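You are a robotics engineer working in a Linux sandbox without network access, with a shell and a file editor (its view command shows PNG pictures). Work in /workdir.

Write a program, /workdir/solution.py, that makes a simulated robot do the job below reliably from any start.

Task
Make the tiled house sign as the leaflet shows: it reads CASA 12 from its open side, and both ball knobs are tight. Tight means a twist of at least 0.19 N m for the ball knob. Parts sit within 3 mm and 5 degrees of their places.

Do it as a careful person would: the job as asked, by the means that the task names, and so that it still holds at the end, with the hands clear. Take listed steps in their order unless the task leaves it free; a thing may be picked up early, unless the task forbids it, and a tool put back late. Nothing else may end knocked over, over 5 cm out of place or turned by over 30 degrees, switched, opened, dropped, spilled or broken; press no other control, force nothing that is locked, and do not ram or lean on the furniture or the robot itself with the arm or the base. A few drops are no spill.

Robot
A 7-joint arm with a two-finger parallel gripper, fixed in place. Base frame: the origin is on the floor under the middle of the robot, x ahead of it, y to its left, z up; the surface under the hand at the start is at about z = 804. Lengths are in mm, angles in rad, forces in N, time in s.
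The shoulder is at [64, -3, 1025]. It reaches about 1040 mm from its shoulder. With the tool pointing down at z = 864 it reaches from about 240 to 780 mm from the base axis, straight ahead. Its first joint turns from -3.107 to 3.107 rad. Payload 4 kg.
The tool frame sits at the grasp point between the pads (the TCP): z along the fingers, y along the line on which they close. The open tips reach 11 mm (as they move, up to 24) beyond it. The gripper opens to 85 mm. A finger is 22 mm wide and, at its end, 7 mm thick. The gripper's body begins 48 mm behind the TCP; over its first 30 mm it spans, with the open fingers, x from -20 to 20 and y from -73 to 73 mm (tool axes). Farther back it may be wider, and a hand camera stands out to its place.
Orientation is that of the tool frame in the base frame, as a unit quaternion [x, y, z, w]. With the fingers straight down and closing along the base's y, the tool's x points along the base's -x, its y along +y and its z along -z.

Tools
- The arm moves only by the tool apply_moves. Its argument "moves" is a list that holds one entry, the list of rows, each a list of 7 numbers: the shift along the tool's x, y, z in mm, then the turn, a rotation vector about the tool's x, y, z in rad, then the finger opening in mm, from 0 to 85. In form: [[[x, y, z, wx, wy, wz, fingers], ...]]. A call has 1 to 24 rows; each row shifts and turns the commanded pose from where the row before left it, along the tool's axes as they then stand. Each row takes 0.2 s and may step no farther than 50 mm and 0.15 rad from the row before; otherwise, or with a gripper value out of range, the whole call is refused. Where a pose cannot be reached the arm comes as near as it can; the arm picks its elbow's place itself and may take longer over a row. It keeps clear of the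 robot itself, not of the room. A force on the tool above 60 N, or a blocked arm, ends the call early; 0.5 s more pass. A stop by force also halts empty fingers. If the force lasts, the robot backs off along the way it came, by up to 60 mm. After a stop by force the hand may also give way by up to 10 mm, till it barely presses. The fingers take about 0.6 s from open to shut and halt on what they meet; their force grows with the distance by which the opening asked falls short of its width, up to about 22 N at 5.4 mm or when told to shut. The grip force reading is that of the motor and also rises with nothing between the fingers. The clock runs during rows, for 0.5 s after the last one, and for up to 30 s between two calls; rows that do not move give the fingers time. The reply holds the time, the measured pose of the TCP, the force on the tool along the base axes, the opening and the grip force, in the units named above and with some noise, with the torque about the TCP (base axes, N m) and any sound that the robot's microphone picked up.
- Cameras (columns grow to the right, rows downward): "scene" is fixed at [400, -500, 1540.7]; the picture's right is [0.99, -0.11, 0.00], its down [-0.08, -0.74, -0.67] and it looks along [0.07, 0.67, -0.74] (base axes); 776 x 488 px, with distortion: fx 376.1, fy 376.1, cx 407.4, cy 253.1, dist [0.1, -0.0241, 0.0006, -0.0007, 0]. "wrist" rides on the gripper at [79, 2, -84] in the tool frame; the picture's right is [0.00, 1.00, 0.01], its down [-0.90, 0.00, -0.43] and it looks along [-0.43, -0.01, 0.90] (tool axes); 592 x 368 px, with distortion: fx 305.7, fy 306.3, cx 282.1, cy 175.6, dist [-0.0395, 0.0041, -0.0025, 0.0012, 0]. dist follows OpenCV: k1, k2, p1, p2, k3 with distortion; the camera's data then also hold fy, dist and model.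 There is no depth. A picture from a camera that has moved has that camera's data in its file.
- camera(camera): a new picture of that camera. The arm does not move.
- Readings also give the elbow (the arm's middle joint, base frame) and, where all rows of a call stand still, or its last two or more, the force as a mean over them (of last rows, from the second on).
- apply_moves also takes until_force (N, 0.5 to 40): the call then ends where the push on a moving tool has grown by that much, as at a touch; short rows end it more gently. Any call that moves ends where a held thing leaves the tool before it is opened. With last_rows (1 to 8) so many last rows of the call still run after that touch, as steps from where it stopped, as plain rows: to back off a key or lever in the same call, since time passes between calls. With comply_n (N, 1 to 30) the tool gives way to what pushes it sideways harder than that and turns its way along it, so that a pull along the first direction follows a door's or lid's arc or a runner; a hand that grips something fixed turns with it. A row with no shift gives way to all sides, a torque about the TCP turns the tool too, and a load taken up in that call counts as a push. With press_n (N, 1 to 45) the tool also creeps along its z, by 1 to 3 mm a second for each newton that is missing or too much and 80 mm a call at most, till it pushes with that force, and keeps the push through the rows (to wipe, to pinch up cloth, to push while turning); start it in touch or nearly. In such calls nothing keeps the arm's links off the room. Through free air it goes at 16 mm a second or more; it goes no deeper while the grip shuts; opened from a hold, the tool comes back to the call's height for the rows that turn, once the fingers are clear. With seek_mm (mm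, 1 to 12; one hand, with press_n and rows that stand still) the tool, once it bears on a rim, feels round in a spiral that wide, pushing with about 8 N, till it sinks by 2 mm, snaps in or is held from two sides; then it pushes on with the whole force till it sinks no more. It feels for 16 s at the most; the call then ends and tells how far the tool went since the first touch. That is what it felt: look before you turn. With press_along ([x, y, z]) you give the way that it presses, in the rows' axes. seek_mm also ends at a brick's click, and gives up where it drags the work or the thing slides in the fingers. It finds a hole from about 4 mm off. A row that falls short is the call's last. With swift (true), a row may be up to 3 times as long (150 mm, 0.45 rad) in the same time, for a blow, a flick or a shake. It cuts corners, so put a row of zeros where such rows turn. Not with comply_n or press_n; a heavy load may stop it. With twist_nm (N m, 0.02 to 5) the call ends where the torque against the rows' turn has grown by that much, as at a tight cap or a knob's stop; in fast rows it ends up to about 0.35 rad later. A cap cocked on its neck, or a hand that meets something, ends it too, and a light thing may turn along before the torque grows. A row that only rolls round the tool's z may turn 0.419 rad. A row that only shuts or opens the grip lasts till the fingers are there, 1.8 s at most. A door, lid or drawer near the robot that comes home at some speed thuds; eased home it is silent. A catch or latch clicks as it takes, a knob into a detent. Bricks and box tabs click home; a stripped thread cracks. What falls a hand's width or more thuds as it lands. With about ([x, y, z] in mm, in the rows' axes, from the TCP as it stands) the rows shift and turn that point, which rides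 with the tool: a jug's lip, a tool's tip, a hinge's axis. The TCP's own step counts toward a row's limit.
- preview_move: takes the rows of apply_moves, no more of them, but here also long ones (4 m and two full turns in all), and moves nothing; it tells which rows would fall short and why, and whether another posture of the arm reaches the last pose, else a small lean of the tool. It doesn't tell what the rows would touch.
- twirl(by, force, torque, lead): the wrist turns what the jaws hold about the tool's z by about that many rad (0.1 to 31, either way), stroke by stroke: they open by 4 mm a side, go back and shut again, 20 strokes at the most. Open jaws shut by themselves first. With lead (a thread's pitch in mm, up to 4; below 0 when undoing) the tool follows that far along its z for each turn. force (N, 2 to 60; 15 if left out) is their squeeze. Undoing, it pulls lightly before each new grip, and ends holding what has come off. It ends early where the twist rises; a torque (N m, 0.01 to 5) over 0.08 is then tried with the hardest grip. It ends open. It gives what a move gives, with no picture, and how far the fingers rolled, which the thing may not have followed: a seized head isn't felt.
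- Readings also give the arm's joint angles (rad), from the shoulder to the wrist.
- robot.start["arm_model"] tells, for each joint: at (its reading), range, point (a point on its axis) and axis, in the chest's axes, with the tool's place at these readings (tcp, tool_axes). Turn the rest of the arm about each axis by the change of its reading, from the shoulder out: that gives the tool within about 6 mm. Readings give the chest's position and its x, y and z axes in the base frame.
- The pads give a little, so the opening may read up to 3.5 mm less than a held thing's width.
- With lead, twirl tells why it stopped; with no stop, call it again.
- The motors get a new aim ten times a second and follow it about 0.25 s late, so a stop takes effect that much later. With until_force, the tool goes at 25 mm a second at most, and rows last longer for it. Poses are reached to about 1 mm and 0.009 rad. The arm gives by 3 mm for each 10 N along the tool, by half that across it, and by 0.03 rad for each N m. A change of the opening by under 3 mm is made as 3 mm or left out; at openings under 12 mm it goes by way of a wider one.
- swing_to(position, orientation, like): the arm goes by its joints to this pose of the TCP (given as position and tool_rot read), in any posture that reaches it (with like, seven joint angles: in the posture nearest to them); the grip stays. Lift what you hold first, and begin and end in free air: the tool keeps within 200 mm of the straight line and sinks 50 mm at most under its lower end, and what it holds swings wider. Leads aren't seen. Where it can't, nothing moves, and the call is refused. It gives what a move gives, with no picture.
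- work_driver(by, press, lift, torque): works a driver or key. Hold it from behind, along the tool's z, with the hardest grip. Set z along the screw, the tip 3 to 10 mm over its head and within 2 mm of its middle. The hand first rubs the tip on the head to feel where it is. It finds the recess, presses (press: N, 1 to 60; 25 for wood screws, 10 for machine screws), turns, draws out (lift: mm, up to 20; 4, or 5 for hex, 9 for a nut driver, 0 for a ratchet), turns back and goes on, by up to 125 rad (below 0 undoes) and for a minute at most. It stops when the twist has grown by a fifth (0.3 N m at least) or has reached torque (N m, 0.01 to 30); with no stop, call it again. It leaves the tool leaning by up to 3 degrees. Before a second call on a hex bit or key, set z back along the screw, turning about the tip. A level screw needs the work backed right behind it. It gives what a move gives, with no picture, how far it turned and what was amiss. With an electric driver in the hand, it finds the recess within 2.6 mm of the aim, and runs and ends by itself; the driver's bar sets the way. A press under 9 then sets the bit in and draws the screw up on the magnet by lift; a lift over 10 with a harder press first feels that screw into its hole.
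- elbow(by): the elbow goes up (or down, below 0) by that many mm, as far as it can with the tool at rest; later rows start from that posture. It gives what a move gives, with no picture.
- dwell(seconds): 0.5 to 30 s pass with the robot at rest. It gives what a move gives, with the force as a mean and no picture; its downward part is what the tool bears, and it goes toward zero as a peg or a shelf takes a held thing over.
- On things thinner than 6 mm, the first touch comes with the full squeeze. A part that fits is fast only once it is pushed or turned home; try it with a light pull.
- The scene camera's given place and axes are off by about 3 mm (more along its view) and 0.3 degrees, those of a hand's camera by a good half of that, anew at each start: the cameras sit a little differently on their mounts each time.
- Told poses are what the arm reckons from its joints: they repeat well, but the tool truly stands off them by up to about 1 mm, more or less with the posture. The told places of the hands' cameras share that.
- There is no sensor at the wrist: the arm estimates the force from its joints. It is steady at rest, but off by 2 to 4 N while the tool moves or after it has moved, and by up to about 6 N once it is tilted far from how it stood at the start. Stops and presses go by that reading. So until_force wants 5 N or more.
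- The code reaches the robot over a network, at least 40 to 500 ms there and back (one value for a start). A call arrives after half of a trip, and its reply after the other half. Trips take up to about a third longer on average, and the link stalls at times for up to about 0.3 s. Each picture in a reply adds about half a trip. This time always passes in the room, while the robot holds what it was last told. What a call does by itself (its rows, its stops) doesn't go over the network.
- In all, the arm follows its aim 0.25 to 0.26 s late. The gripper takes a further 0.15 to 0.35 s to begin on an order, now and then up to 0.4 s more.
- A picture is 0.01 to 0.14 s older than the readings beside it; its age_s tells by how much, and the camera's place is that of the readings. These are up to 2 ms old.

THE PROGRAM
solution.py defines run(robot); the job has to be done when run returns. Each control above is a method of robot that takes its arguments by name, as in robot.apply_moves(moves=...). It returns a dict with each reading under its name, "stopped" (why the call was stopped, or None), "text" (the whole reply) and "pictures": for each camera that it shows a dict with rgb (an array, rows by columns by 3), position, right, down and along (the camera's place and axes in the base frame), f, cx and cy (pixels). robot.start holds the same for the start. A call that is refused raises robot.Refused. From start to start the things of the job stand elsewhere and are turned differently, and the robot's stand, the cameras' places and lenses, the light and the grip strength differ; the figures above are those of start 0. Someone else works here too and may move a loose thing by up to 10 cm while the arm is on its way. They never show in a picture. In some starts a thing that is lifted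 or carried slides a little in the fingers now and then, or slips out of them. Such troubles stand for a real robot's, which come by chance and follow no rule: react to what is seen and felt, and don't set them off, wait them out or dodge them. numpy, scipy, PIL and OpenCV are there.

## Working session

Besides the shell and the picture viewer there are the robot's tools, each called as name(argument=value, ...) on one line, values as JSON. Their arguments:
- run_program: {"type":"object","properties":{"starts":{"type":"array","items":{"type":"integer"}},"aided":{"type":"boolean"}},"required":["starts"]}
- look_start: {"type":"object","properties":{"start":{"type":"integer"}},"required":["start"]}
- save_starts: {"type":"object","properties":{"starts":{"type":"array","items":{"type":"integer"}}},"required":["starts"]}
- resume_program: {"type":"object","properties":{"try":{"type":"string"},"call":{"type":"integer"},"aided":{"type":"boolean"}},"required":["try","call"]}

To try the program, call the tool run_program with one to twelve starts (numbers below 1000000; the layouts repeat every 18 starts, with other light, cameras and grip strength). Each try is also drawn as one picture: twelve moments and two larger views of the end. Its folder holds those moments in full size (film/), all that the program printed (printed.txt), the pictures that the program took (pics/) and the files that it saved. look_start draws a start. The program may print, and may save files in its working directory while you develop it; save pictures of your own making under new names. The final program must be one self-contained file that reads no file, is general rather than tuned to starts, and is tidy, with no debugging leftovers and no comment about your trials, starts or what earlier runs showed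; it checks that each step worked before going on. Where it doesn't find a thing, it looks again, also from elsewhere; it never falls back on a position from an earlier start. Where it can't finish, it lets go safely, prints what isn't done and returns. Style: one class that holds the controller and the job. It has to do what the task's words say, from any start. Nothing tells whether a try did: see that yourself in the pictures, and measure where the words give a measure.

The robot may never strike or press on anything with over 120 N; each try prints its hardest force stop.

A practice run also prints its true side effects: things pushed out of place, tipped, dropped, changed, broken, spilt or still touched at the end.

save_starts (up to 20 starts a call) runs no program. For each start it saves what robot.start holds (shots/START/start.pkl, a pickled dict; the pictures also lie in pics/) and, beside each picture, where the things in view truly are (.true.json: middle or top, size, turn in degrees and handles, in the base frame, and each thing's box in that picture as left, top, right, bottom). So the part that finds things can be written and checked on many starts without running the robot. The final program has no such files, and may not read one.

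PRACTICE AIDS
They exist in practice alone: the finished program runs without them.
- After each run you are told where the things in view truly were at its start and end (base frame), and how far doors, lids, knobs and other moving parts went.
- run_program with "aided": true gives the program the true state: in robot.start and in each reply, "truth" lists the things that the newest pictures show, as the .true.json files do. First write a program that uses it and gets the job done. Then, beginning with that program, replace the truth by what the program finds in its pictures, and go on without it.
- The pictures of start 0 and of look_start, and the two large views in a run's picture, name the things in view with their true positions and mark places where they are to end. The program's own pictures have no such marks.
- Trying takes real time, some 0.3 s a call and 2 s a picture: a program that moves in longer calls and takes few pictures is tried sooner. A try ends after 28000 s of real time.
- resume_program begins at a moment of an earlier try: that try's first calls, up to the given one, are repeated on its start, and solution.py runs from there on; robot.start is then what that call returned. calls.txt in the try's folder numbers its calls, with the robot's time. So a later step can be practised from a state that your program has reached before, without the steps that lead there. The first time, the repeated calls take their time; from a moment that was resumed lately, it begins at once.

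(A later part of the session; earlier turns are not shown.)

run_program(starts=[1800,1801,1802,1803,1804,1805])

```text
start 1800: the program ran to its end; ended at 1606 s after 663 calls; force stops 0; side effects: none; picture: runs/030_start1800/film.png
truly, at the start (base frame, mm): sign frame middle [596.0, 167.0, 854.0], turned -83.0 degrees; letter s tile middle [443.0, 562.0, 850.0], turned 113.0 degrees; lemon tile middle [593.0, -281.0, 850.0], turned -80.0 degrees; number one tile middle [569.0, -159.0, 850.0], turned -80.0 degrees; letter a tile middle [614.0, -233.0, 850.0], turned -85.0 degrees; flower tile middle [519.0, 510.0, 850.0], turned -81.0 degrees; pillar middle [333.0, 508.0, 850.0], turned -15.0 degrees; letter a tile middle [413.0, 511.0, 850.0], turned 104.0 degrees; number two tile middle [483.0, 566.0, 850.0], turned -99.0 degrees; lemon tile middle [495.0, 439.0, 850.0], turned 96.0 degrees; letter c tile middle [499.0, -178.0, 850.0], turned 107.0 degrees; pillar middle [443.0, -210.0, 850.0], turned -154.0 degrees; top rail middle [416.0, 124.0, 839.0], turned 96.0 degrees; ball knob middle [402.0, 425.0, 825.0], turned 51.0 degrees; ball knob middle [432.0, -171.0, 825.0], turned -72.0 degrees; rail rest middle [431.0, 132.0, 813.0], turned -95.0 degrees
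truly, at the end (base frame, mm): sign frame middle [599.0, 170.0, 854.0], turned -82.0 degrees; letter s tile middle [594.0, 209.0, 848.0], turned -82.0 degrees; lemon tile middle [620.0, 15.0, 848.0], turned -82.0 degrees; number one tile middle [610.0, 92.0, 848.0], turned -83.0 degrees; letter a tile middle [599.0, 170.0, 848.0], turned -83.0 degrees; flower tile middle [604.0, 131.0, 848.0], turned -82.0 degrees; pillar middle [573.0, 364.0, 848.0], turned -60.0 degrees; letter a tile middle [589.0, 247.0, 848.0], turned -82.0 degrees; number two tile middle [615.0, 54.0, 848.0], turned -82.0 degrees; lemon tile middle [579.0, 324.0, 848.0], turned -83.0 degrees; letter c tile middle [583.0, 286.0, 848.0], turned -82.0 degrees; pillar middle [625.0, -25.0, 848.0], turned -170.0 degrees; top rail middle [599.0, 169.0, 908.0], turned 98.0 degrees; ball knob middle [573.0, 364.0, 911.0], turned 89.0 degrees; ball knob middle [625.0, -25.0, 911.0], turned -50.0 degrees; sign leaflet middle [759.0, 146.0, 937.0], turned -84.0 degrees
knob: the part slipped out of the finger x1; knob: it is no longer where it was x1; The sign is finished. x1

start 1801: the program ran to its end; ended at 1439 s after 609 calls; force stops 0; side effects: none; picture: runs/030_start1801/film.png
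truly, at the start (base frame, mm): sign frame middle [662.0, 38.0, 859.0], turned -97.0 degrees; letter s tile middle [589.0, 355.0, 854.0], turned -74.0 degrees; lemon tile middle [596.0, -287.0, 854.0], turned 109.0 degrees; number one tile middle [494.0, -269.0, 854.0], turned 117.0 degrees; letter a tile middle [680.0, 369.0, 854.0], turned -73.0 degrees; flower tile middle [580.0, -241.0, 854.0], turned -76.0 degrees; pillar middle [486.0, 357.0, 855.0], turned 160.0 degrees; letter a tile middle [645.0, -354.0, 854.0], turned -76.0 degrees; number two tile middle [684.0, 313.0, 854.0], turned 107.0 degrees; lemon tile middle [583.0, 416.0, 854.0], turned 105.0 degrees; letter c tile middle [648.0, 440.0, 854.0], turned -73.0 degrees; pillar middle [443.0, -319.0, 855.0], turned 93.0 degrees; top rail middle [520.0, -14.0, 843.0], turned -120.0 degrees; ball knob middle [645.0, 285.0, 829.0], turned 54.0 degrees; ball knob middle [563.0, -322.0, 829.0], turned -170.0 degrees; rail rest middle [503.0, 14.0, 818.0], turned -101.0 degrees
truly, at the end (base frame, mm): sign frame middle [662.0, 38.0, 859.0], turned -97.0 degrees; letter s tile middle [667.0, 77.0, 852.0], turned -97.0 degrees; lemon tile middle [642.0, -117.0, 852.0], turned -97.0 degrees; number one tile middle [652.0, -40.0, 852.0], turned -97.0 degrees; letter a tile middle [671.0, 115.0, 852.0], turned -97.0 degrees; flower tile middle [657.0, -1.0, 852.0], turned -97.0 degrees; pillar middle [686.0, 232.0, 853.0], turned -34.0 degrees; letter a tile middle [662.0, 38.0, 852.0], turned -97.0 degrees; number two tile middle [648.0, -78.0, 852.0], turned -97.0 degrees; lemon tile middle [680.0, 193.0, 852.0], turned -97.0 degrees; letter c tile middle [675.0, 154.0, 852.0], turned -97.0 degrees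; pillar middle [637.0, -157.0, 853.0], turned 157.0 degrees; top rail middle [662.0, 38.0, 912.0], turned -97.0 degrees; ball knob middle [685.0, 232.0, 915.0], turned 28.0 degrees; ball knob middle [638.0, -157.0, 915.0], turned -3.0 degrees; sign leaflet middle [817.0, 26.0, 941.0], turned -93.0 degrees
The sign is finished. x1

start 1802: the program ran to its end; ended at 1250 s after 598 calls; force stops 0; side effects: none; picture: runs/030_start1802/film.png
truly, at the start (base frame, mm): sign frame middle [654.0, 73.0, 849.0], turned 85.0 degrees; letter s tile middle [618.0, 373.0, 844.0], turned 87.0 degrees; lemon tile middle [533.0, -231.0, 844.0], turned -81.0 degrees; number one tile middle [634.0, -182.0, 844.0], turned -97.0 degrees; letter a tile middle [630.0, -255.0, 844.0], turned -82.0 degrees; flower tile middle [525.0, 421.0, 844.0], turned 94.0 degrees; pillar middle [471.0, 506.0, 845.0], turned 5.0 degrees; letter a tile middle [530.0, 507.0, 844.0], turned 91.0 degrees; number two tile middle [626.0, 504.0, 844.0], turned 87.0 degrees; lemon tile middle [624.0, -310.0, 844.0], turned 84.0 degrees; letter c tile middle [602.0, 426.0, 844.0], turned -114.0 degrees; pillar middle [453.0, -253.0, 845.0], turned -131.0 degrees; top rail middle [463.0, 86.0, 838.0], turned 98.0 degrees; ball knob middle [534.0, 343.0, 813.0], turned -157.0 degrees; ball knob middle [407.0, -288.0, 811.0], turned 153.0 degrees; right tile rack middle [551.0, -268.0, 814.0], turned -81.0 degrees
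truly, at the end (base frame, mm): sign frame middle [654.0, 73.0, 849.0], turned 85.0 degrees; letter s tile middle [650.0, 34.0, 842.0], turned 85.0 degrees; lemon tile middle [641.0, -82.0, 842.0], turned 85.0 degrees; number one tile middle [660.0, 151.0, 842.0], turned 85.0 degrees; letter a tile middle [648.0, -4.0, 842.0], turned 85.0 degrees; flower tile middle [658.0, 112.0, 842.0], turned 85.0 degrees; pillar middle [670.0, 269.0, 843.0], turned -20.0 degrees; letter a tile middle [654.0, 73.0, 842.0], turned 85.0 degrees; number two tile middle [664.0, 190.0, 842.0], turned 85.0 degrees; lemon tile middle [667.0, 228.0, 842.0], turned 85.0 degrees; letter c tile middle [644.0, -43.0, 842.0], turned 85.0 degrees; pillar middle [637.0, -122.0, 843.0], turned -125.0 degrees; top rail middle [654.0, 73.0, 902.0], turned 85.0 degrees; ball knob middle [670.0, 269.0, 905.0], turned 43.0 degrees; ball knob middle [638.0, -122.0, 905.0], turned 97.0 degrees; sign leaflet middle [816.0, 88.0, 931.0], turned -92.0 degrees
The sign is finished. x1

start 1803: the program ran to its end; ended at 1368 s after 614 calls; force stops 0; side effects: none; picture: runs/030_start1803/film.png
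truly, at the start (base frame, mm): sign frame middle [533.0, 135.0, 849.0], turned -83.0 degrees; letter s tile middle [532.0, -290.0, 845.0], turned -84.0 degrees; lemon tile middle [393.0, 448.0, 845.0], turned 79.0 degrees; number one tile middle [503.0, -148.0, 845.0], turned 84.0 degrees; letter a tile middle [466.0, 447.0, 845.0], turned -85.0 degrees; flower tile middle [422.0, 526.0, 845.0], turned -84.0 degrees; pillar middle [331.0, 481.0, 845.0], turned 38.0 degrees; letter a tile middle [416.0, -169.0, 845.0], turned -86.0 degrees; number two tile middle [500.0, 533.0, 845.0], turned -92.0 degrees; lemon tile middle [460.0, 399.0, 845.0], turned 72.0 degrees; letter c tile middle [511.0, -248.0, 845.0], turned -95.0 degrees; pillar middle [362.0, -187.0, 845.0], turned 108.0 degrees; top rail middle [374.0, 110.0, 838.0], turned -93.0 degrees; ball knob middle [295.0, 369.0, 814.0], turned -108.0 degrees; ball knob middle [449.0, -301.0, 820.0], turned 96.0 degrees; left tile rack middle [407.0, 461.0, 814.0], turned -89.0 degrees
truly, at the end (base frame, mm): sign frame middle [533.0, 135.0, 849.0], turned -83.0 degrees; letter s tile middle [528.0, 173.0, 843.0], turned -83.0 degrees; lemon tile middle [552.0, -20.0, 843.0], turned -83.0 degrees; number one tile middle [542.0, 57.0, 843.0], turned -83.0 degrees; letter a tile middle [523.0, 212.0, 843.0], turned -83.0 degrees; flower tile middle [537.0, 96.0, 843.0], turned -83.0 degrees; pillar middle [509.0, 330.0, 843.0], turned 120.0 degrees; letter a tile middle [533.0, 135.0, 843.0], turned -83.0 degrees; number two tile middle [547.0, 19.0, 843.0], turned -83.0 degrees; lemon tile middle [514.0, 290.0, 843.0], turned -83.0 degrees; letter c tile middle [518.0, 250.0, 843.0], turned -83.0 degrees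; pillar middle [556.0, -61.0, 843.0], turned -170.0 degrees; top rail middle [533.0, 135.0, 903.0], turned -83.0 degrees; ball knob middle [509.0, 329.0, 906.0], turned 3.0 degrees; ball knob middle [557.0, -60.0, 906.0], turned 85.0 degrees; sign leaflet middle [683.0, 154.0, 932.0], turned -83.0 degrees
truly, parts that move: calculator four key slides from 0 (shut) to 2 (open) mm: -0 at the start, -0 to -0 on the way, -0 at the end
The sign is finished. x1

start 1804: the program ran to its end; ended at 1514 s after 610 calls; force stops 0; side effects: none; picture: runs/030_start1804/film.png
truly, at the start (base frame, mm): sign frame middle [600.0, 156.0, 852.0], turned -84.0 degrees; letter s tile middle [525.0, 499.0, 847.0], turned -69.0 degrees; lemon tile middle [600.0, -174.0, 847.0], turned -69.0 degrees; number one tile middle [470.0, -130.0, 847.0], turned 108.0 degrees; letter a tile middle [438.0, 533.0, 847.0], turned 94.0 degrees; flower tile middle [578.0, -99.0, 847.0], turned 109.0 degrees; pillar middle [403.0, 475.0, 848.0], turned -101.0 degrees; letter a tile middle [539.0, 429.0, 847.0], turned -74.0 degrees; number two tile middle [590.0, -247.0, 847.0], turned -77.0 degrees; lemon tile middle [513.0, 559.0, 847.0], turned -71.0 degrees; letter c tile middle [466.0, 473.0, 847.0], turned -80.0 degrees; pillar middle [408.0, -199.0, 848.0], turned -134.0 degrees; top rail middle [460.0, 129.0, 836.0], turned -91.0 degrees; ball knob middle [406.0, 372.0, 822.0], turned 59.0 degrees; ball knob middle [446.0, -287.0, 822.0], turned -179.0 degrees
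truly, at the end (base frame, mm): sign frame middle [601.0, 156.0, 852.0], turned -84.0 degrees; letter s tile middle [597.0, 195.0, 845.0], turned -84.0 degrees; lemon tile middle [615.0, 1.0, 845.0], turned -84.0 degrees; number one tile middle [608.0, 79.0, 845.0], turned -84.0 degrees; letter a tile middle [600.0, 156.0, 845.0], turned -84.0 degrees; flower tile middle [604.0, 117.0, 845.0], turned -84.0 degrees; pillar middle [581.0, 351.0, 846.0], turned -25.0 degrees; letter a tile middle [593.0, 234.0, 845.0], turned -84.0 degrees; number two tile middle [612.0, 40.0, 845.0], turned -84.0 degrees; lemon tile middle [585.0, 311.0, 845.0], turned -84.0 degrees; letter c tile middle [589.0, 273.0, 845.0], turned -85.0 degrees; pillar middle [620.0, -39.0, 846.0], turned -59.0 degrees; top rail middle [600.0, 156.0, 905.0], turned -85.0 degrees; ball knob middle [581.0, 351.0, 908.0], turned 6.0 degrees; ball knob middle [620.0, -39.0, 908.0], turned -19.0 degrees; sign leaflet middle [743.0, 159.0, 934.0], turned -84.0 degrees
The sign is finished. x1

start 1805: the program ran to its end; ended at 1451 s after 655 calls; force stops 0; side effects: none; picture: runs/030_start1805/film.png
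truly, at the start (base frame, mm): sign frame middle [656.0, 0.0, 844.0], turned -89.0 degrees; letter s tile middle [593.0, -393.0, 839.0], turned 80.0 degrees; lemon tile middle [515.0, -257.0, 839.0], turned 81.0 degrees; number one tile middle [604.0, 320.0, 839.0], turned 73.0 degrees; letter a tile middle [596.0, -321.0, 839.0], turned 72.0 degrees; flower tile middle [609.0, -256.0, 839.0], turned 86.0 degrees; pillar middle [475.0, 417.0, 840.0], turned 15.0 degrees; letter a tile middle [531.0, 404.0, 839.0], turned -103.0 degrees; number two tile middle [562.0, 455.0, 839.0], turned 80.0 degrees; lemon tile middle [617.0, 456.0, 839.0], turned 66.0 degrees; letter c tile middle [606.0, 377.0, 839.0], turned 92.0 degrees; pillar middle [478.0, -259.0, 840.0], turned -128.0 degrees; top rail middle [460.0, 21.0, 815.0], turned -80.0 degrees; ball knob middle [453.0, 334.0, 814.0], turned 1.0 degrees; ball knob middle [567.0, -452.0, 806.0], turned -97.0 degrees
truly, at the end (base frame, mm): sign frame middle [655.0, -1.0, 844.0], turned -89.0 degrees; letter s tile middle [655.0, 39.0, 837.0], turned -89.0 degrees; lemon tile middle [658.0, -156.0, 837.0], turned -89.0 degrees; number one tile middle [657.0, -78.0, 837.0], turned -89.0 degrees; letter a tile middle [655.0, 0.0, 837.0], turned -89.0 degrees; flower tile middle [656.0, -39.0, 837.0], turned -89.0 degrees; pillar middle [651.0, 195.0, 838.0], turned -20.0 degrees; letter a tile middle [654.0, 78.0, 837.0], turned -89.0 degrees; number two tile middle [657.0, -117.0, 837.0], turned -89.0 degrees; lemon tile middle [652.0, 156.0, 837.0], turned -89.0 degrees; letter c tile middle [653.0, 117.0, 837.0], turned -89.0 degrees; pillar middle [659.0, -196.0, 838.0], turned -60.0 degrees; top rail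 middle [655.0, 0.0, 897.0], turned -89.0 degrees; ball knob middle [651.0, 195.0, 900.0], turned -140.0 degrees; ball knob middle [659.0, -196.0, 900.0], turned -117.0 degrees; right tile rack middle [536.0, -325.0, 809.0], turned -94.0 degrees
truly, parts that move: calculator clear key slides from 0 (shut) to 2 (open) mm: -0 at the start, -0 to -0 on the way, -0 at the end
The sign is finished. x1
```

```bash
cd /workdir && ls runs/030_start1800 && grep -n "PRINT\|^!\|find_frame_again" runs/030_start18*/log.txt | head -30; grep -h "< twist" runs/030_start18*/log.txt | tr '\n' ' '
```

```text
calls.txt
ck.pkl
film
film.png
log.txt
pics
printed.txt
shots.pkl
solution.py
runs/030_start1800/log.txt:561:> find_frame_again call 350
runs/030_start1800/log.txt:677:> find_frame_again call 425
runs/030_start1800/log.txt:766:! insert RuntimeError('the part slipped out of the fingers') 
runs/030_start1800/log.txt:767:! work_on RuntimeError('the part slipped out of the fingers') 
runs/030_start1800/log.txt:768:PRINT knob: the part slipped out of the fingers
runs/030_start1800/log.txt:790:! work_on RuntimeError('it is no longer where it was') 
runs/030_start1800/log.txt:791:PRINT knob: it is no longer where it was
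runs/030_start1800/log.txt:1004:PRINT The sign is finished.
runs/030_start1801/log.txt:558:> find_frame_again call 347
runs/030_start1801/log.txt:931:PRINT The sign is finished.
runs/030_start1802/log.txt:556:> find_frame_again call 345
runs/030_start1802/log.txt:786:> find_frame_again call 502
runs/030_start1802/log.txt:922:PRINT The sign is finished.
runs/030_start1803/log.txt:622:> find_frame_again call 389
runs/030_start1803/log.txt:688:> find_frame_again call 436
runs/030_start1803/log.txt:936:PRINT The sign is finished.
runs/030_start1804/log.txt:562:> find_frame_again call 351
runs/030_start1804/log.txt:930:PRINT The sign is finished.
runs/030_start1805/log.txt:593:> find_frame_again call 390
runs/030_start1805/log.txt:655:> find_frame_again call 429
runs/030_start1805/log.txt:968:PRINT The sign is finished.
< twist 0.0s 0.0 < twist 0.0s 0.30000000000000027 < twist 0.0s 0.0 < twist 0.0s 0.26666666666666694 < twist 0.1s 0.30000000000000027 < twist 0.0s 0.16666666666666682 < twist 0.0s 0.2999999999999966 < twist 0.0s 0.30000000000000027 < twist 0.0s 0.23333333333333356 < twist 0.0s 0.23333333333333725 < twist 0.0s 0.26666666666666694 < twist 0.0s 0.0 < twist 0.0s 0.23333333333333356 < twist 0.0s 0.26666666666666694 < twist 0.0s 0.06666666666666674 < twist 0.0s 0.2999999999999966 < twist 0.0s 0.30000000000000027 
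```

View /workdir/runs/030_start1800/film.png

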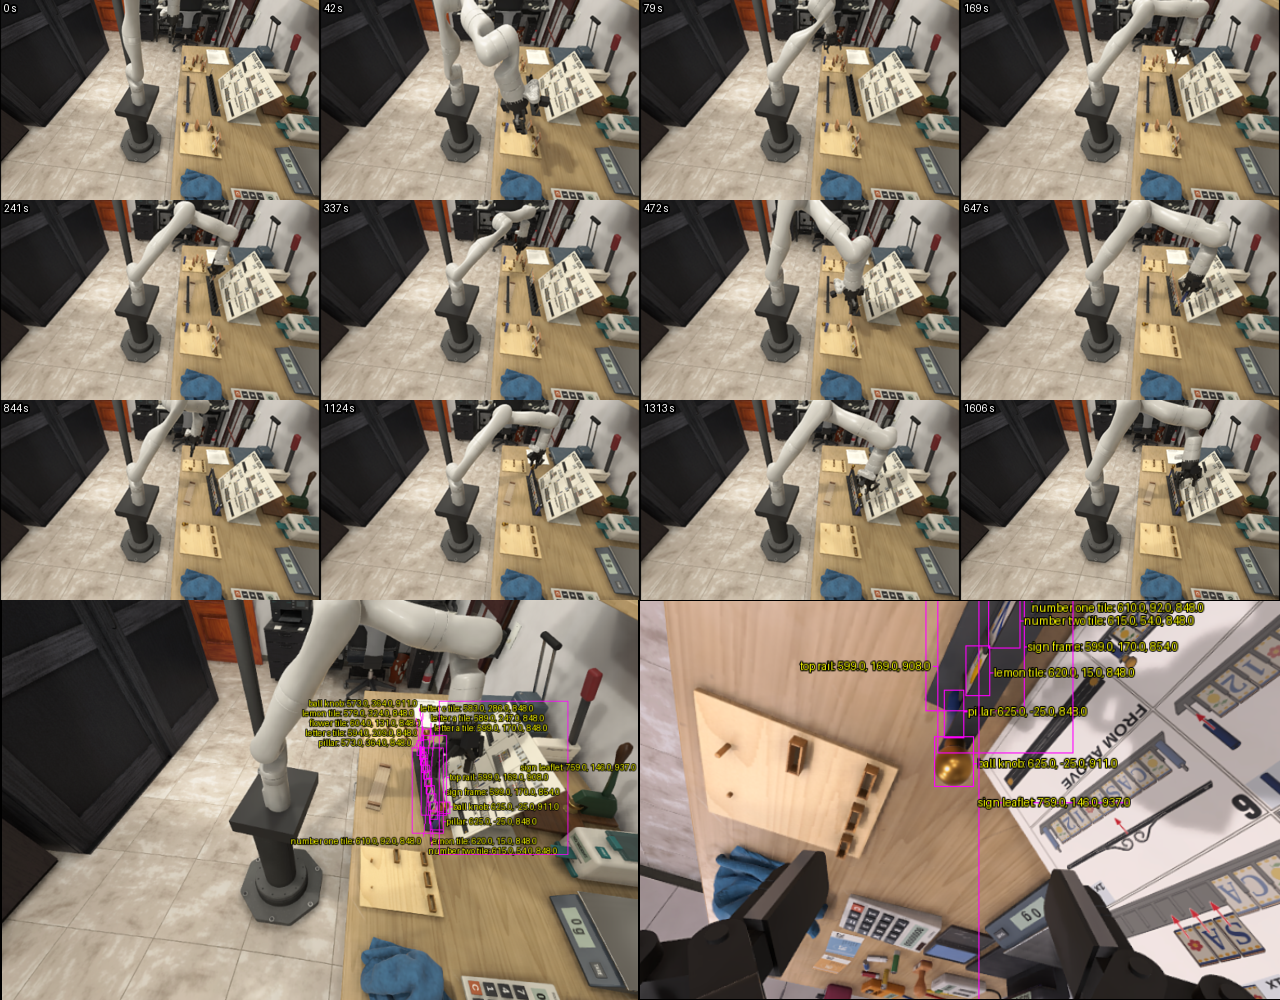

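```bash
cd /workdir && sed -n '535,575p;650,690p' runs/030_start1800/log.txt | cut -c1-230
```

```text
> still_there pillar  call 332
    fit pillar 0.73 [-0.06 -0.1  -0.06] [ 0.  -0.1 -0.2]
< still_there 0.0s True
    fit pillar 0.75 [ 0.04 -0.01 -0.06] [ 0.  -0.1 -0.3]
  #333 630.5 swing   [442.8, -210.2, 919.8] F [-1.3, 0.7, 1.1] Mz -0.14 gap 34.4 q3,7 0.108 2.491
  #334 632.9 apply 8 {'until_force': 6.0} [443.5, -209.8, 884.3] F [-2.0, 0.8, 0.9] Mz 0.13 gap 34.4 q3,7 0.098 2.494
  #335 634.6 apply 2  [443.4, -209.8, 884.3] F [-2.2, 0.8, 0.9] Mz 0.13 gap 18.1 q3,7 0.098 2.494 mean force: [-2.07, 0.79, 0.9]
  #336 636.4 apply 5 {'until_force': 18.0} [442.9, -209.6, 907.9] F [-0.3, 1.3, -0.5] Mz 0.08 gap 18.1 q3,7 0.098 2.487
> insert pillar call 336
  #337 638.2 apply 3  [442.9, -209.9, 1003.9] F [-0.4, 0.6, 0.2] Mz -0.1 gap 18.1 q3,7 0.091 2.468
  #338 640.1 apply 5  [551.7, -34.9, 1003.5] F [-0.6, 2.2, -0.7] Mz 0.06 gap 18.1 q3,7 0.099 1.716
  #340 PIC 62
  #341 643.4 apply 2  [621.5, -26.7, 1004.4] F [-0.7, 0.5, -0.6] Mz -0.03 gap 18.1 q3,7 0.091 1.695
  #343 PIC 63
    fit pillar 0.76 [0.   0.22 0.  ] [-4.3  0.   0. ]
    fit pillar 0.68 [0.01 0.13 0.01] [-2.1  0.  -0. ]
    hand pillar 0.00 [0.45 0.22 0.03] [-4.3  2.8  0. ] foot [ 0.27 -0.05  0.03]
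    fit frame 0.72 [-0.16  0.03 -0.  ] [-0.   0.   0.4]
  #344 646.5 swing   [620.9, -25.8, 1002.3] F [0.2, -0.1, 0.0] Mz 0.02 gap 18.1 q3,7 0.089 1.693
  #345 648.3 apply 5 {'until_force': 6.0} [620.7, -26.1, 980.3] F [1.0, 1.7, 2.6] Mz 0.2 gap 18.1 q3,7 0.086 1.693
  #346 652.5 apply 15 {'until_force': 6.0} [620.6, -26.5, 963.8] F [-0.3, 0.9, 2.1] Mz 0.19 gap 18.1 q3,7 0.08 1.693 stopped in row 15: the force on the tool changed by as much as was asked; the commanded pose now lies on the row'
  #347 654.3 apply 4 {'until_force': 6.0} [620.6, -26.5, 963.8] F [-0.2, 1.0, 2.1] Mz 0.22 gap 18.1 q3,7 0.08 1.693 stopped in row 4: the force on the tool changed by as much as was asked; the commanded pose now lies on the row's 
  #348 664.3 apply 2 {'press_n': 4.0, 'seek_mm': 3.0, 'press_along': [0.001497857703518167, -0.004213599708027739, 0.9999900009499103]} [621.2, -27.6, 899.5] F [-0.2, 0.5, 1.4] Mz 0.19 gap 18.1 q3,7 0.058 1.709 mean force: [-0.07,
> release call 348
  #349 665.9 apply 2  [621.2, -27.6, 899.5] F [0.1, 0.6, 1.1] Mz 0.07 gap 29.6 q3,7 0.059 1.705 mean force: [0.1, 0.47, 1.01]
  #350 667.3 apply 3  [621.0, -27.9, 929.1] F [0.1, 0.5, 0.0] Mz 0.08 gap 29.6 q3,7 0.058 1.702
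> find_frame_again call 350
  #351 669.2 apply 1  [620.8, -27.9, 942.1] F [-1.6, 0.8, 1.3] Mz 0.13 gap 84.8 q3,7 0.056 1.7
  #352 670.5 apply 2  [631.5, 41.1, 978.8] F [-0.5, 0.5, 1.0] Mz 0.14 gap 84.8 q3,7 -0.002 1.758
  #354 PIC 64
  #355 674.1 apply 4  [613.8, 189.1, 977.4] F [-0.3, 1.4, -0.2] Mz 0.08 gap 84.8 q3,7 0.007 1.504
  #357 PIC 65
  #358 678.6 apply 4  [594.8, 337.7, 979.0] F [0.1, 1.0, 0.4] Mz -0.02 gap 84.8 q3,7 -0.007 1.267
  #360 PIC 66
> still_there frame  call 360
    fit frame 0.84 [ 0.05  0.08 -0.15] [ 0.1 -0.5 -0.1]
< still_there 0.1s True
> work_on pillar (196.0, 0, 6.0) call 360
> find pillar call 360
  #361 684.1 apply 9  [689.4, -25.6, 978.9] F [0.0, -0.4, 0.5] Mz 0.06 gap 84.8 q3,7 0.157 1.148
  #363 PIC 67
  #404 756.5 swing   [416.4, 124.2, 874.9] F [-0.3, 1.5, 1.6] Mz -0.02 gap 35.9 q3,7 -0.096 1.358
  #406 PIC 76
> still_there rail  call 406
    fit rail 0.67 [0.25 1.64 0.06] [-0.   0.4  0.5]
< still_there 0.0s True
  #407 760.9 apply 8 {'until_force': 6.0} [417.7, 123.4, 838.2] F [-1.5, 1.0, 1.7] Mz 0.26 gap 35.9 q3,7 -0.094 1.354
  #408 762.7 apply 2  [417.6, 123.5, 838.6] F [-0.5, 1.0, 1.7] Mz 0.35 gap 19.9 q3,7 -0.091 1.347 mean force: [-0.61, 0.95, 1.57]
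  #409 764.5 apply 5 {'until_force': 18.0} [417.3, 123.2, 862.6] F [-0.8, 0.8, -4.4] Mz 0.07 gap 19.9 q3,7 -0.099 1.347
> insert rail call 409
  #410 766.0 apply 3  [417.0, 123.0, 963.7] F [0.4, 0.9, -3.7] Mz -0.03 gap 19.9 q3,7 -0.119 1.353
  #411 767.4 apply 3  [527.7, 158.8, 955.5] F [-0.2, 0.3, -2.7] Mz 0.12 gap 19.9 q3,7 -0.129 1.41
  #412 768.5 apply 1 {'until_force': 18.0} [527.2, 157.0, 954.0] F [1.2, 0.4, -2.3] Mz 0.1 gap 19.9 q3,7 -0.127 1.407
  #414 PIC 77
  #415 771.6 apply 2  [597.4, 165.6, 955.5] F [-2.1, 0.2, -3.7] Mz 0.04 gap 19.9 q3,7 -0.12 1.414
  #416 772.7 apply 1 {'until_force': 18.0} [597.3, 165.8, 953.6] F [-1.4, 1.2, -2.3] Mz 0.19 gap 19.9 q3,7 -0.122 1.422
  #418 PIC 78
    fit rail 0.61 [ 0.    0.44 -0.  ] [-0.2 -0.  -1.2]
    hand rail 0.00 [ 0.    0.44 -0.  ] [-0.2 -0.  -1.2] foot [ 0.    0.44 -0.  ]
    fit frame 0.84 [ 0.03  0.07 -0.02] [-0.   0.   0.3]
  #419 775.8 swing   [596.6, 165.9, 950.8] F [1.0, -0.2, -3.1] Mz 0.03 gap 19.9 q3,7 -0.124 1.422
  #420 777.6 apply 5 {'until_force': 6.0} [596.3, 165.9, 930.6] F [-1.0, -0.1, -1.6] Mz 0.03 gap 19.9 q3,7 -0.126 1.424
  #421 781.8 apply 15 {'until_force': 6.0} [597.2, 166.4, 911.7] F [-2.0, 0.0, -2.1] Mz 0.07 gap 19.9 q3,7 -0.124 1.419 stopped in row 15: the force on the tool changed by as much as was asked; the commanded pose now lies on the r
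  #422 783.7 apply 3 {'until_force': 6.0} [596.2, 165.6, 911.9] F [-0.8, 0.5, -1.6] Mz -0.04 gap 19.9 q3,7 -0.129 1.428 stopped in row 3: the force on the tool changed by as much as was asked; the commanded pose now lies on the ro
  #423 801.0 apply 2 {'press_n': 4.0, 'seek_mm': 3.0, 'press_along': [-0.09190005768748183, -0.0016196485362676288, 0.9957669185786686]} [600.3, 166.8, 912.0] F [2.2, 3.1, -3.2] Mz -1.0 gap 20.8 q3,7 -0.185 1.48 mean force: [-1.06
> release call 423
  #424 802.6 apply 2  [599.5, 166.8, 911.3] F [0.3, 2.0, 2.1] Mz 0.16 gap 31.9 q3,7 -0.187 1.503 mean force: [0.77, 2.3, -0.18]
  #425 804.0 apply 3  [599.7, 166.3, 941.2] F [-1.5, 0.6, -1.7] Mz -0.02 gap 31.9 q3,7 -0.192 1.497
> find_frame_again call 425
  #426 805.9 apply 1  [599.7, 167.1, 965.6] F [-1.3, 0.1, 0.8] Mz 0.04 gap 85.3 q3,7 -0.195 1.491
  #427 810.5 apply 19  [593.8, 22.1, 978.4] F [-0.7, 1.9, -0.4] Mz -0.03 gap 85.3 q3,7 0.463 -0.623
  #429 PIC 79
  #430 814.9 apply 4  [576.4, 170.5, 977.4] F [0.4, 0.6, 1.7] Mz 0.08 gap 85.3 q3,7 0.433 -0.913
  #432 PIC 80
  #433 818.5 apply 4  [557.7, 320.2, 977.8] F [-1.4, -1.2, 0.5] Mz -0.03 gap 85.3 q3,7 0.438 -1.182
  #435 PIC 81
> still_there frame  call 435
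    fit frame 0.85 [ 2.71  1.21 -0.21] [ 0.5  0.1 12.1]
< still_there 0.1s True
> work_on rail (0, 0, 82.5) call 435
> find rail call 435
  #436 822.9 apply 4  [566.9, 341.9, 978.9] F [-0.3, -0.5, 0.5] Mz -0.07 gap 85.3 q3,7 0.312 -0.733
```

```bash
cd /workdir && sed -n '690,830p' runs/030_start1800/log.txt | cut -c1-200
```

```text
  #436 822.9 apply 4  [566.9, 341.9, 978.9] F [-0.3, -0.5, 0.5] Mz -0.07 gap 85.3 q3,7 0.312 -0.733
  #438 PIC 82
  #439 826.6 apply 4  [588.0, 191.3, 978.9] F [-0.8, 1.9, -0.5] Mz -0.08 gap 85.3 q3,7 0.311 -0.471
  #441 PIC 83
  #442 830.5 apply 4  [608.4, 43.3, 978.9] F [-0.5, 1.3, -0.4] Mz 0.12 gap 85.3 q3,7 0.342 -0.192
  #444 PIC 84
    fit rail 0.71 [-0.23  0.16  0.05] [-0.3 -0.5  2.3]
    fit rail 0.71 [-0.3   0.18  0.03] [-0.3 -0.5  2.6]
    fit rail 0.42 [ 2.09 -0.29  0.02] [ 0.7  0.1 13.1]
    fit rail 0.39 [ 1.85  1.17 -0.67] [-0.2  0.1 -7.3]
    fit rail 0.10 [0.18 1.8  0.18] [ 0.3  0.1 -4.6]
> still_there rail  call 444
    fit rail 0.72 [-0.35  0.22  0.08] [-0.6 -7.2  3.1]
< still_there 0.1s True
< find 1.2s True [599.37 169.33 886.26] tilt 0.4 in frame [-0.24 -0.18 82.58]
> work_on knob (-196.0, 0, 87.5) call 444
> find knob call 444
  #445 835.8 apply 10  [392.5, 417.1, 978.1] F [-1.4, 0.2, -0.6] Mz 0.12 gap 85.3 q3,7 0.091 -0.339
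  #447 PIC 85
  #448 842.3 apply 19  [387.5, 417.9, 977.7] F [-1.5, 1.0, 0.0] Mz 0.06 gap 85.3 q3,7 -0.532 2.009
  #450 PIC 86
> still_there knob  call 450
    fit knob 0.83 [-0.38 -0.32 -0.42] [-14.4 -17.4   0. ]
< still_there 0.0s True
< find 0.3s True [387.32 437.2  823.93] tilt 88.0 in frame [-294.3  -174.07   20.24]
> stand_up knob call 450
> pick knob   call 450
> plan_grasp knob   call 450
< plan_grasp 1.5s (np.float64(3.5), 16, 'tilt', 28)
  #451 847.9 apply 6  [415.6, 418.0, 967.0] F [-1.2, -0.4, -0.7] Mz -0.04 gap 42.4 q3,7 -0.567 1.932
  #452 852.4 apply 7 {'until_force': 18.0} [414.4, 418.4, 876.2] F [-1.7, 0.7, 2.8] Mz 0.28 gap 42.4 q3,7 -0.555 1.981
  #453 853.5 swing   [415.2, 418.8, 876.6] F [-1.8, -0.8, 2.2] Mz 0.05 gap 42.4 q3,7 -0.555 1.981
  #455 PIC 87
> still_there knob  call 455
    fit knob 0.80 [ 0.25 -0.26 -0.02] [-0.  -0.  -1.2]
< still_there 0.0s True
  #456 857.8 apply 8 {'until_force': 6.0} [414.7, 418.5, 839.5] F [-1.5, 0.0, 1.7] Mz -0.08 gap 42.4 q3,7 -0.548 1.998
  #457 859.4 apply 2  [414.7, 418.6, 839.9] F [-1.5, 0.0, 1.8] Mz -0.07 gap 26.9 q3,7 -0.548 1.998 mean force: [-1.52, -0.03, 1.73]
  #458 861.2 apply 5 {'until_force': 18.0} [414.2, 418.7, 864.1] F [-2.0, -1.1, -1.5] Mz -0.15 gap 26.9 q3,7 -0.557 1.984
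> set_down  call 458
  #459 863.5 apply 4  [414.5, 418.4, 991.0] F [-1.9, 0.6, -1.4] Mz 0.02 gap 26.9 q3,7 -0.588 1.908
  #460 865.9 swing   [414.3, 418.4, 991.3] F [-1.7, -1.1, -1.0] Mz -0.33 gap 26.9 q3,7 -0.044 2.122
  #461 869.1 apply 12  [573.4, 308.4, 1021.1] F [0.3, 0.5, -1.0] Mz 0.19 gap 26.9 q3,7 0.536 1.656
  #462 872.8 apply 5 {'until_force': 18.0} [574.5, 307.9, 949.4] F [2.2, 1.2, 1.1] Mz 0.2 gap 26.9 q3,7 0.51 1.543
  #463 874.1 swing   [573.2, 307.8, 949.8] F [1.4, 0.7, 1.2] Mz 0.3 gap 26.9 q3,7 0.51 1.541
  #464 875.9 apply 5 {'until_force': 6.0} [573.4, 307.4, 927.9] F [1.4, 1.3, 2.7] Mz 0.21 gap 26.9 q3,7 0.503 1.51
  #465 877.4 apply 3 {'until_force': 6.0} [573.6, 307.8, 925.0] F [0.6, 0.2, 3.4] Mz 0.31 gap 26.9 q3,7 0.501 1.504
> release call 465
  #466 879.0 apply 2  [573.6, 307.8, 924.9] F [0.6, 0.0, 3.0] Mz 0.34 gap 38.0 q3,7 0.501 1.504 mean force: [0.59, 0.08, 3.19]
  #467 880.5 apply 3  [573.2, 307.5, 955.1] F [-0.2, 2.1, -0.7] Mz -0.07 gap 38.0 q3,7 0.503 1.543
> work_on knob (-196.0, 0, 87.5) call 467
> find knob call 467
  #468 882.6 apply 2  [574.4, 307.7, 1010.3] F [0.4, 1.1, 2.3] Mz -0.02 gap 85.3 q3,7 0.504 1.628
  #469 885.2 apply 8  [593.1, 285.1, 979.5] F [-1.0, 0.7, 1.1] Mz 0.13 gap 85.3 q3,7 0.058 2.155
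  #471 PIC 88
  #472 891.6 apply 17  [582.9, 238.2, 985.1] F [0.5, -0.3, -2.4] Mz -0.13 gap 85.3 q3,7 0.377 0.461
  #474 PIC 89
> still_there knob  call 474
    fit knob 0.75 [-0.92  0.1  -0.2 ] [ -6.  -28.1   0.3]
< still_there 0.0s True
< find 0.5s True [582.15 295.3  891.  ] tilt 1.6 in frame [-127.37   -0.21   87.31]
> pick knob   call 474
> plan_grasp knob   call 474
< plan_grasp 0.4s (np.float64(0.7), 16, 'tilt', 2)
  #475 895.8 apply 6  [581.4, 295.7, 968.3] F [-0.4, -0.7, 1.7] Mz 0.01 gap 42.4 q3,7 0.44 0.616
  #476 896.9 apply 1 {'until_force': 18.0} [581.3, 295.3, 962.3] F [-0.2, -0.2, 1.2] Mz -0.02 gap 42.4 q3,7 0.435 0.623
  #477 897.9 swing   [581.3, 295.4, 962.3] F [-0.3, -0.3, 1.2] Mz -0.04 gap 42.4 q3,7 0.435 0.623
  #479 PIC 90
> still_there knob  call 479
    fit knob 0.70 [ 0.39 -0.76  0.02] [ 0.   0.  12.1]
< still_there 0.0s True
  #480 902.2 apply 8 {'until_force': 6.0} [580.8, 295.2, 926.0] F [-0.1, 0.2, 3.1] Mz -0.02 gap 42.4 q3,7 0.421 0.632
  #481 904.4 apply 2  [581.6, 295.4, 926.7] F [-0.6, 0.6, 2.2] Mz 0.02 gap 25.6 q3,7 0.422 0.627 mean force: [-0.56, 0.53, 2.06]
  #482 906.2 apply 5 {'until_force': 18.0} [581.0, 295.1, 950.6] F [-0.7, -0.1, -2.2] Mz -0.07 gap 25.6 q3,7 0.422 0.616
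> insert knob call 482
  #483 907.7 apply 2  [580.6, 294.4, 989.8] F [-0.6, 0.3, 0.3] Mz -0.05 gap 0.0 q3,7 0.452 0.614 stopped in row 2: the held thing left the tool; the commanded pose is now the measured one
! insert RuntimeError('the part slipped out of the fingers') 
! work_on RuntimeError('the part slipped out of the fingers') 
PRINT knob: the part slipped out of the fingers
> work_on knob (-196.0, 0, 87.5) call 483
> find knob call 483
  #484 909.1 apply 2  [580.5, 294.7, 1031.6] F [-0.3, 1.0, 0.0] Mz 0.0 gap 84.8 q3,7 0.447 0.597
  #485 910.4 apply 2  [564.0, 270.5, 1032.8] F [0.7, 0.6, 0.5] Mz 0.18 gap 84.8 q3,7 0.443 0.663
  #487 PIC 91
  #488 917.9 apply 23  [565.2, 308.7, 1034.6] F [0.6, 1.0, 0.3] Mz -0.01 gap 84.8 q3,7 0.969 -1.538
  #490 PIC 92
> still_there knob  call 490
    fit knob 0.08 [-0.01 -1.38 -1.56] [-33.1  -4.3  -8.5]
< still_there 0.0s False
  #491 920.8 apply 1  [565.0, 309.0, 1058.2] F [1.2, 0.7, -0.8] Mz 0.02 gap 84.8 q3,7 0.988 -1.585
  #492 924.3 swing   [565.3, 309.6, 1058.8] F [0.2, -0.4, -1.7] Mz 0.01 gap 84.8 q3,7 0.017 -2.018
  #493 928.9 apply 18  [681.8, 292.8, 1033.8] F [-1.1, 1.4, 0.4] Mz -0.02 gap 84.8 q3,7 -0.438 0.148
  #495 PIC 93
  #496 935.8 apply 21  [499.5, 290.8, 1031.8] F [-0.1, 1.6, 1.4] Mz 0.05 gap 84.8 q3,7 -0.88 2.105
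  #498 PIC 94
> still_there knob  call 498
< still_there 0.1s False
> seek knob    (160, 160) call 498
< seek 3.8s [('knob', np.float64(1.2), [582.0, 295.0, 892.0], 0), ('knob', np.float64(0.86), [598.0, 314.0, 911.0], 73)]
< find 4.5s False [581.56 294.14 954.11] tilt 1.7 in frame [-126.3    -0.96  150.42]
! work_on RuntimeError('it is no longer where it was') 
PRINT knob: it is no longer where it was
> work_on knob (-196.0, 0, 87.5) call 498
> find knob call 498
  #499 945.0 swing   [499.4, 290.7, 1031.6] F [-0.5, 0.1, -0.8] Mz 0.06 gap 84.8 q3,7 -0.033 2.447
  #500 947.0 apply 5  [594.1, 285.3, 978.1] F [-2.4, -0.5, 0.7] Mz 0.0 gap 84.8 q3,7 0.045 2.145
  #502 PIC 95
  #503 953.5 apply 17  [583.4, 238.2, 985.5] F [-2.7, 0.8, -0.3] Mz -0.01 gap 84.8 q3,7 0.37 0.456
  #505 PIC 96
> still_there knob  call 505
    fit knob 0.74 [-0.48 -0.02 -1.14] [  9.4 -10.    0.9]
< still_there 0.0s True
< find 0.5s True [582.11 295.63 890.93] tilt 1.0 in frame [-127.71   -0.21   87.25]
> pick knob   call 505
> plan_grasp knob   call 505
< plan_grasp 0.4s (np.float64(0.7), 16, 'tilt', 1)
  #506 957.8 apply 6  [582.3, 295.3, 967.7] F [1.0, 1.7, 0.1] Mz 0.13 gap 42.4 q3,7 0.405 0.564
  #507 958.9 apply 1 {'until_force': 18.0} [580.8, 295.3, 962.9] F [-0.8, 0.4, -0.8] Mz 0.05 gap 42.4 q3,7 0.405 0.565
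  #508 960.0 swing   [581.9, 295.4, 962.6] F [-1.4, 0.4, -0.3] Mz -0.07 gap 42.4 q3,7 0.405 0.564
  #510 PIC 97
> still_there knob  call 510
    fit knob 0.68 [ 0.01 -0.14  0.02] [0.  0.  9.2]
< still_there 0.0s True
  #511 964.3 apply 8 {'until_force': 6.0} [580.5, 295.7, 926.0] F [-1.8, 0.6, 1.9] Mz 0.05 gap 42.4 q3,7 0.391 0.574
  #512 966.5 apply 2  [581.3, 295.6, 925.8] F [-2.3, 1.2, 0.9] Mz 0.09 gap 25.2 q3,7 0.389 0.574 mean force: [-2.08, 1.07, 1.1]
  #513 968.3 apply 5 {'until_force': 18.0} [580.9, 295.0, 950.0] F [-0.8, 0.2, -2.1] Mz -0.06 gap 25.2 q3,7 0.389 0.564
> insert knob call 513
  #514 969.7 apply 2  [581.2, 295.2, 989.7] F [-0.3, 0.8, -0.9] Mz 0.15 gap 25.2 q3,7 0.387 0.548
  #515 971.2 apply 3  [502.6, 355.1, 989.3] F [-0.1, -0.6, 0.1] Mz 0.14 gap 25.2 q3,7 0.45 0.08
  #516 972.9 apply 2 {'until_force': 18.0} [504.4, 354.9, 965.6] F [-1.5, 1.3, 1.2] Mz 0.11 gap 25.2 q3,7 0.44 0.098
  #518 PIC 98
  #519 975.8 apply 1  [503.9, 354.2, 989.0] F [0.4, 0.1, -1.8] Mz 0.27 gap 25.2 q3,7 0.475 0.101
  #520 977.1 apply 2  [573.5, 364.6, 989.1] F [-2.0, -0.1, -0.6] Mz 0.1 gap 25.2 q3,7 0.447 0.106
  #521 978.9 apply 2 {'until_force': 18.0} [573.2, 363.5, 967.0] F [-0.4, 0.8, 0.7] Mz 0.19 gap 25.2 q3,7 0.443 0.119
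  #523 PIC 99
    fit knob 0.63 [ 0.   -0.14  0.  ] [-2.8  0.  -0. ]
    fit knob 0.33 [0.   0.06 0.  ] [-7.1 -0.   0. ]
    hand knob 0.00 [ 0.21 -0.14  0.92] [-2.8 -3.4 -0. ] foot [ 0.3  -0.21  0.92]
    fit frame 0.83 [-0.62  0.11  0.03] [ 0.2 -0.2 -2. ]
  #524 982.2 swing   [573.0, 364.4, 963.9] F [-0.4, 0.9, -1.0] Mz 0.02 gap 25.2 q3,7 0.443 0.119
  #525 984.1 apply 5 {'until_force': 6.0} [573.4, 364.3, 941.1] F [0.0, 0.6, 1.7] Mz 0.07 gap 25.2 q3,7 0.436 0.126
```

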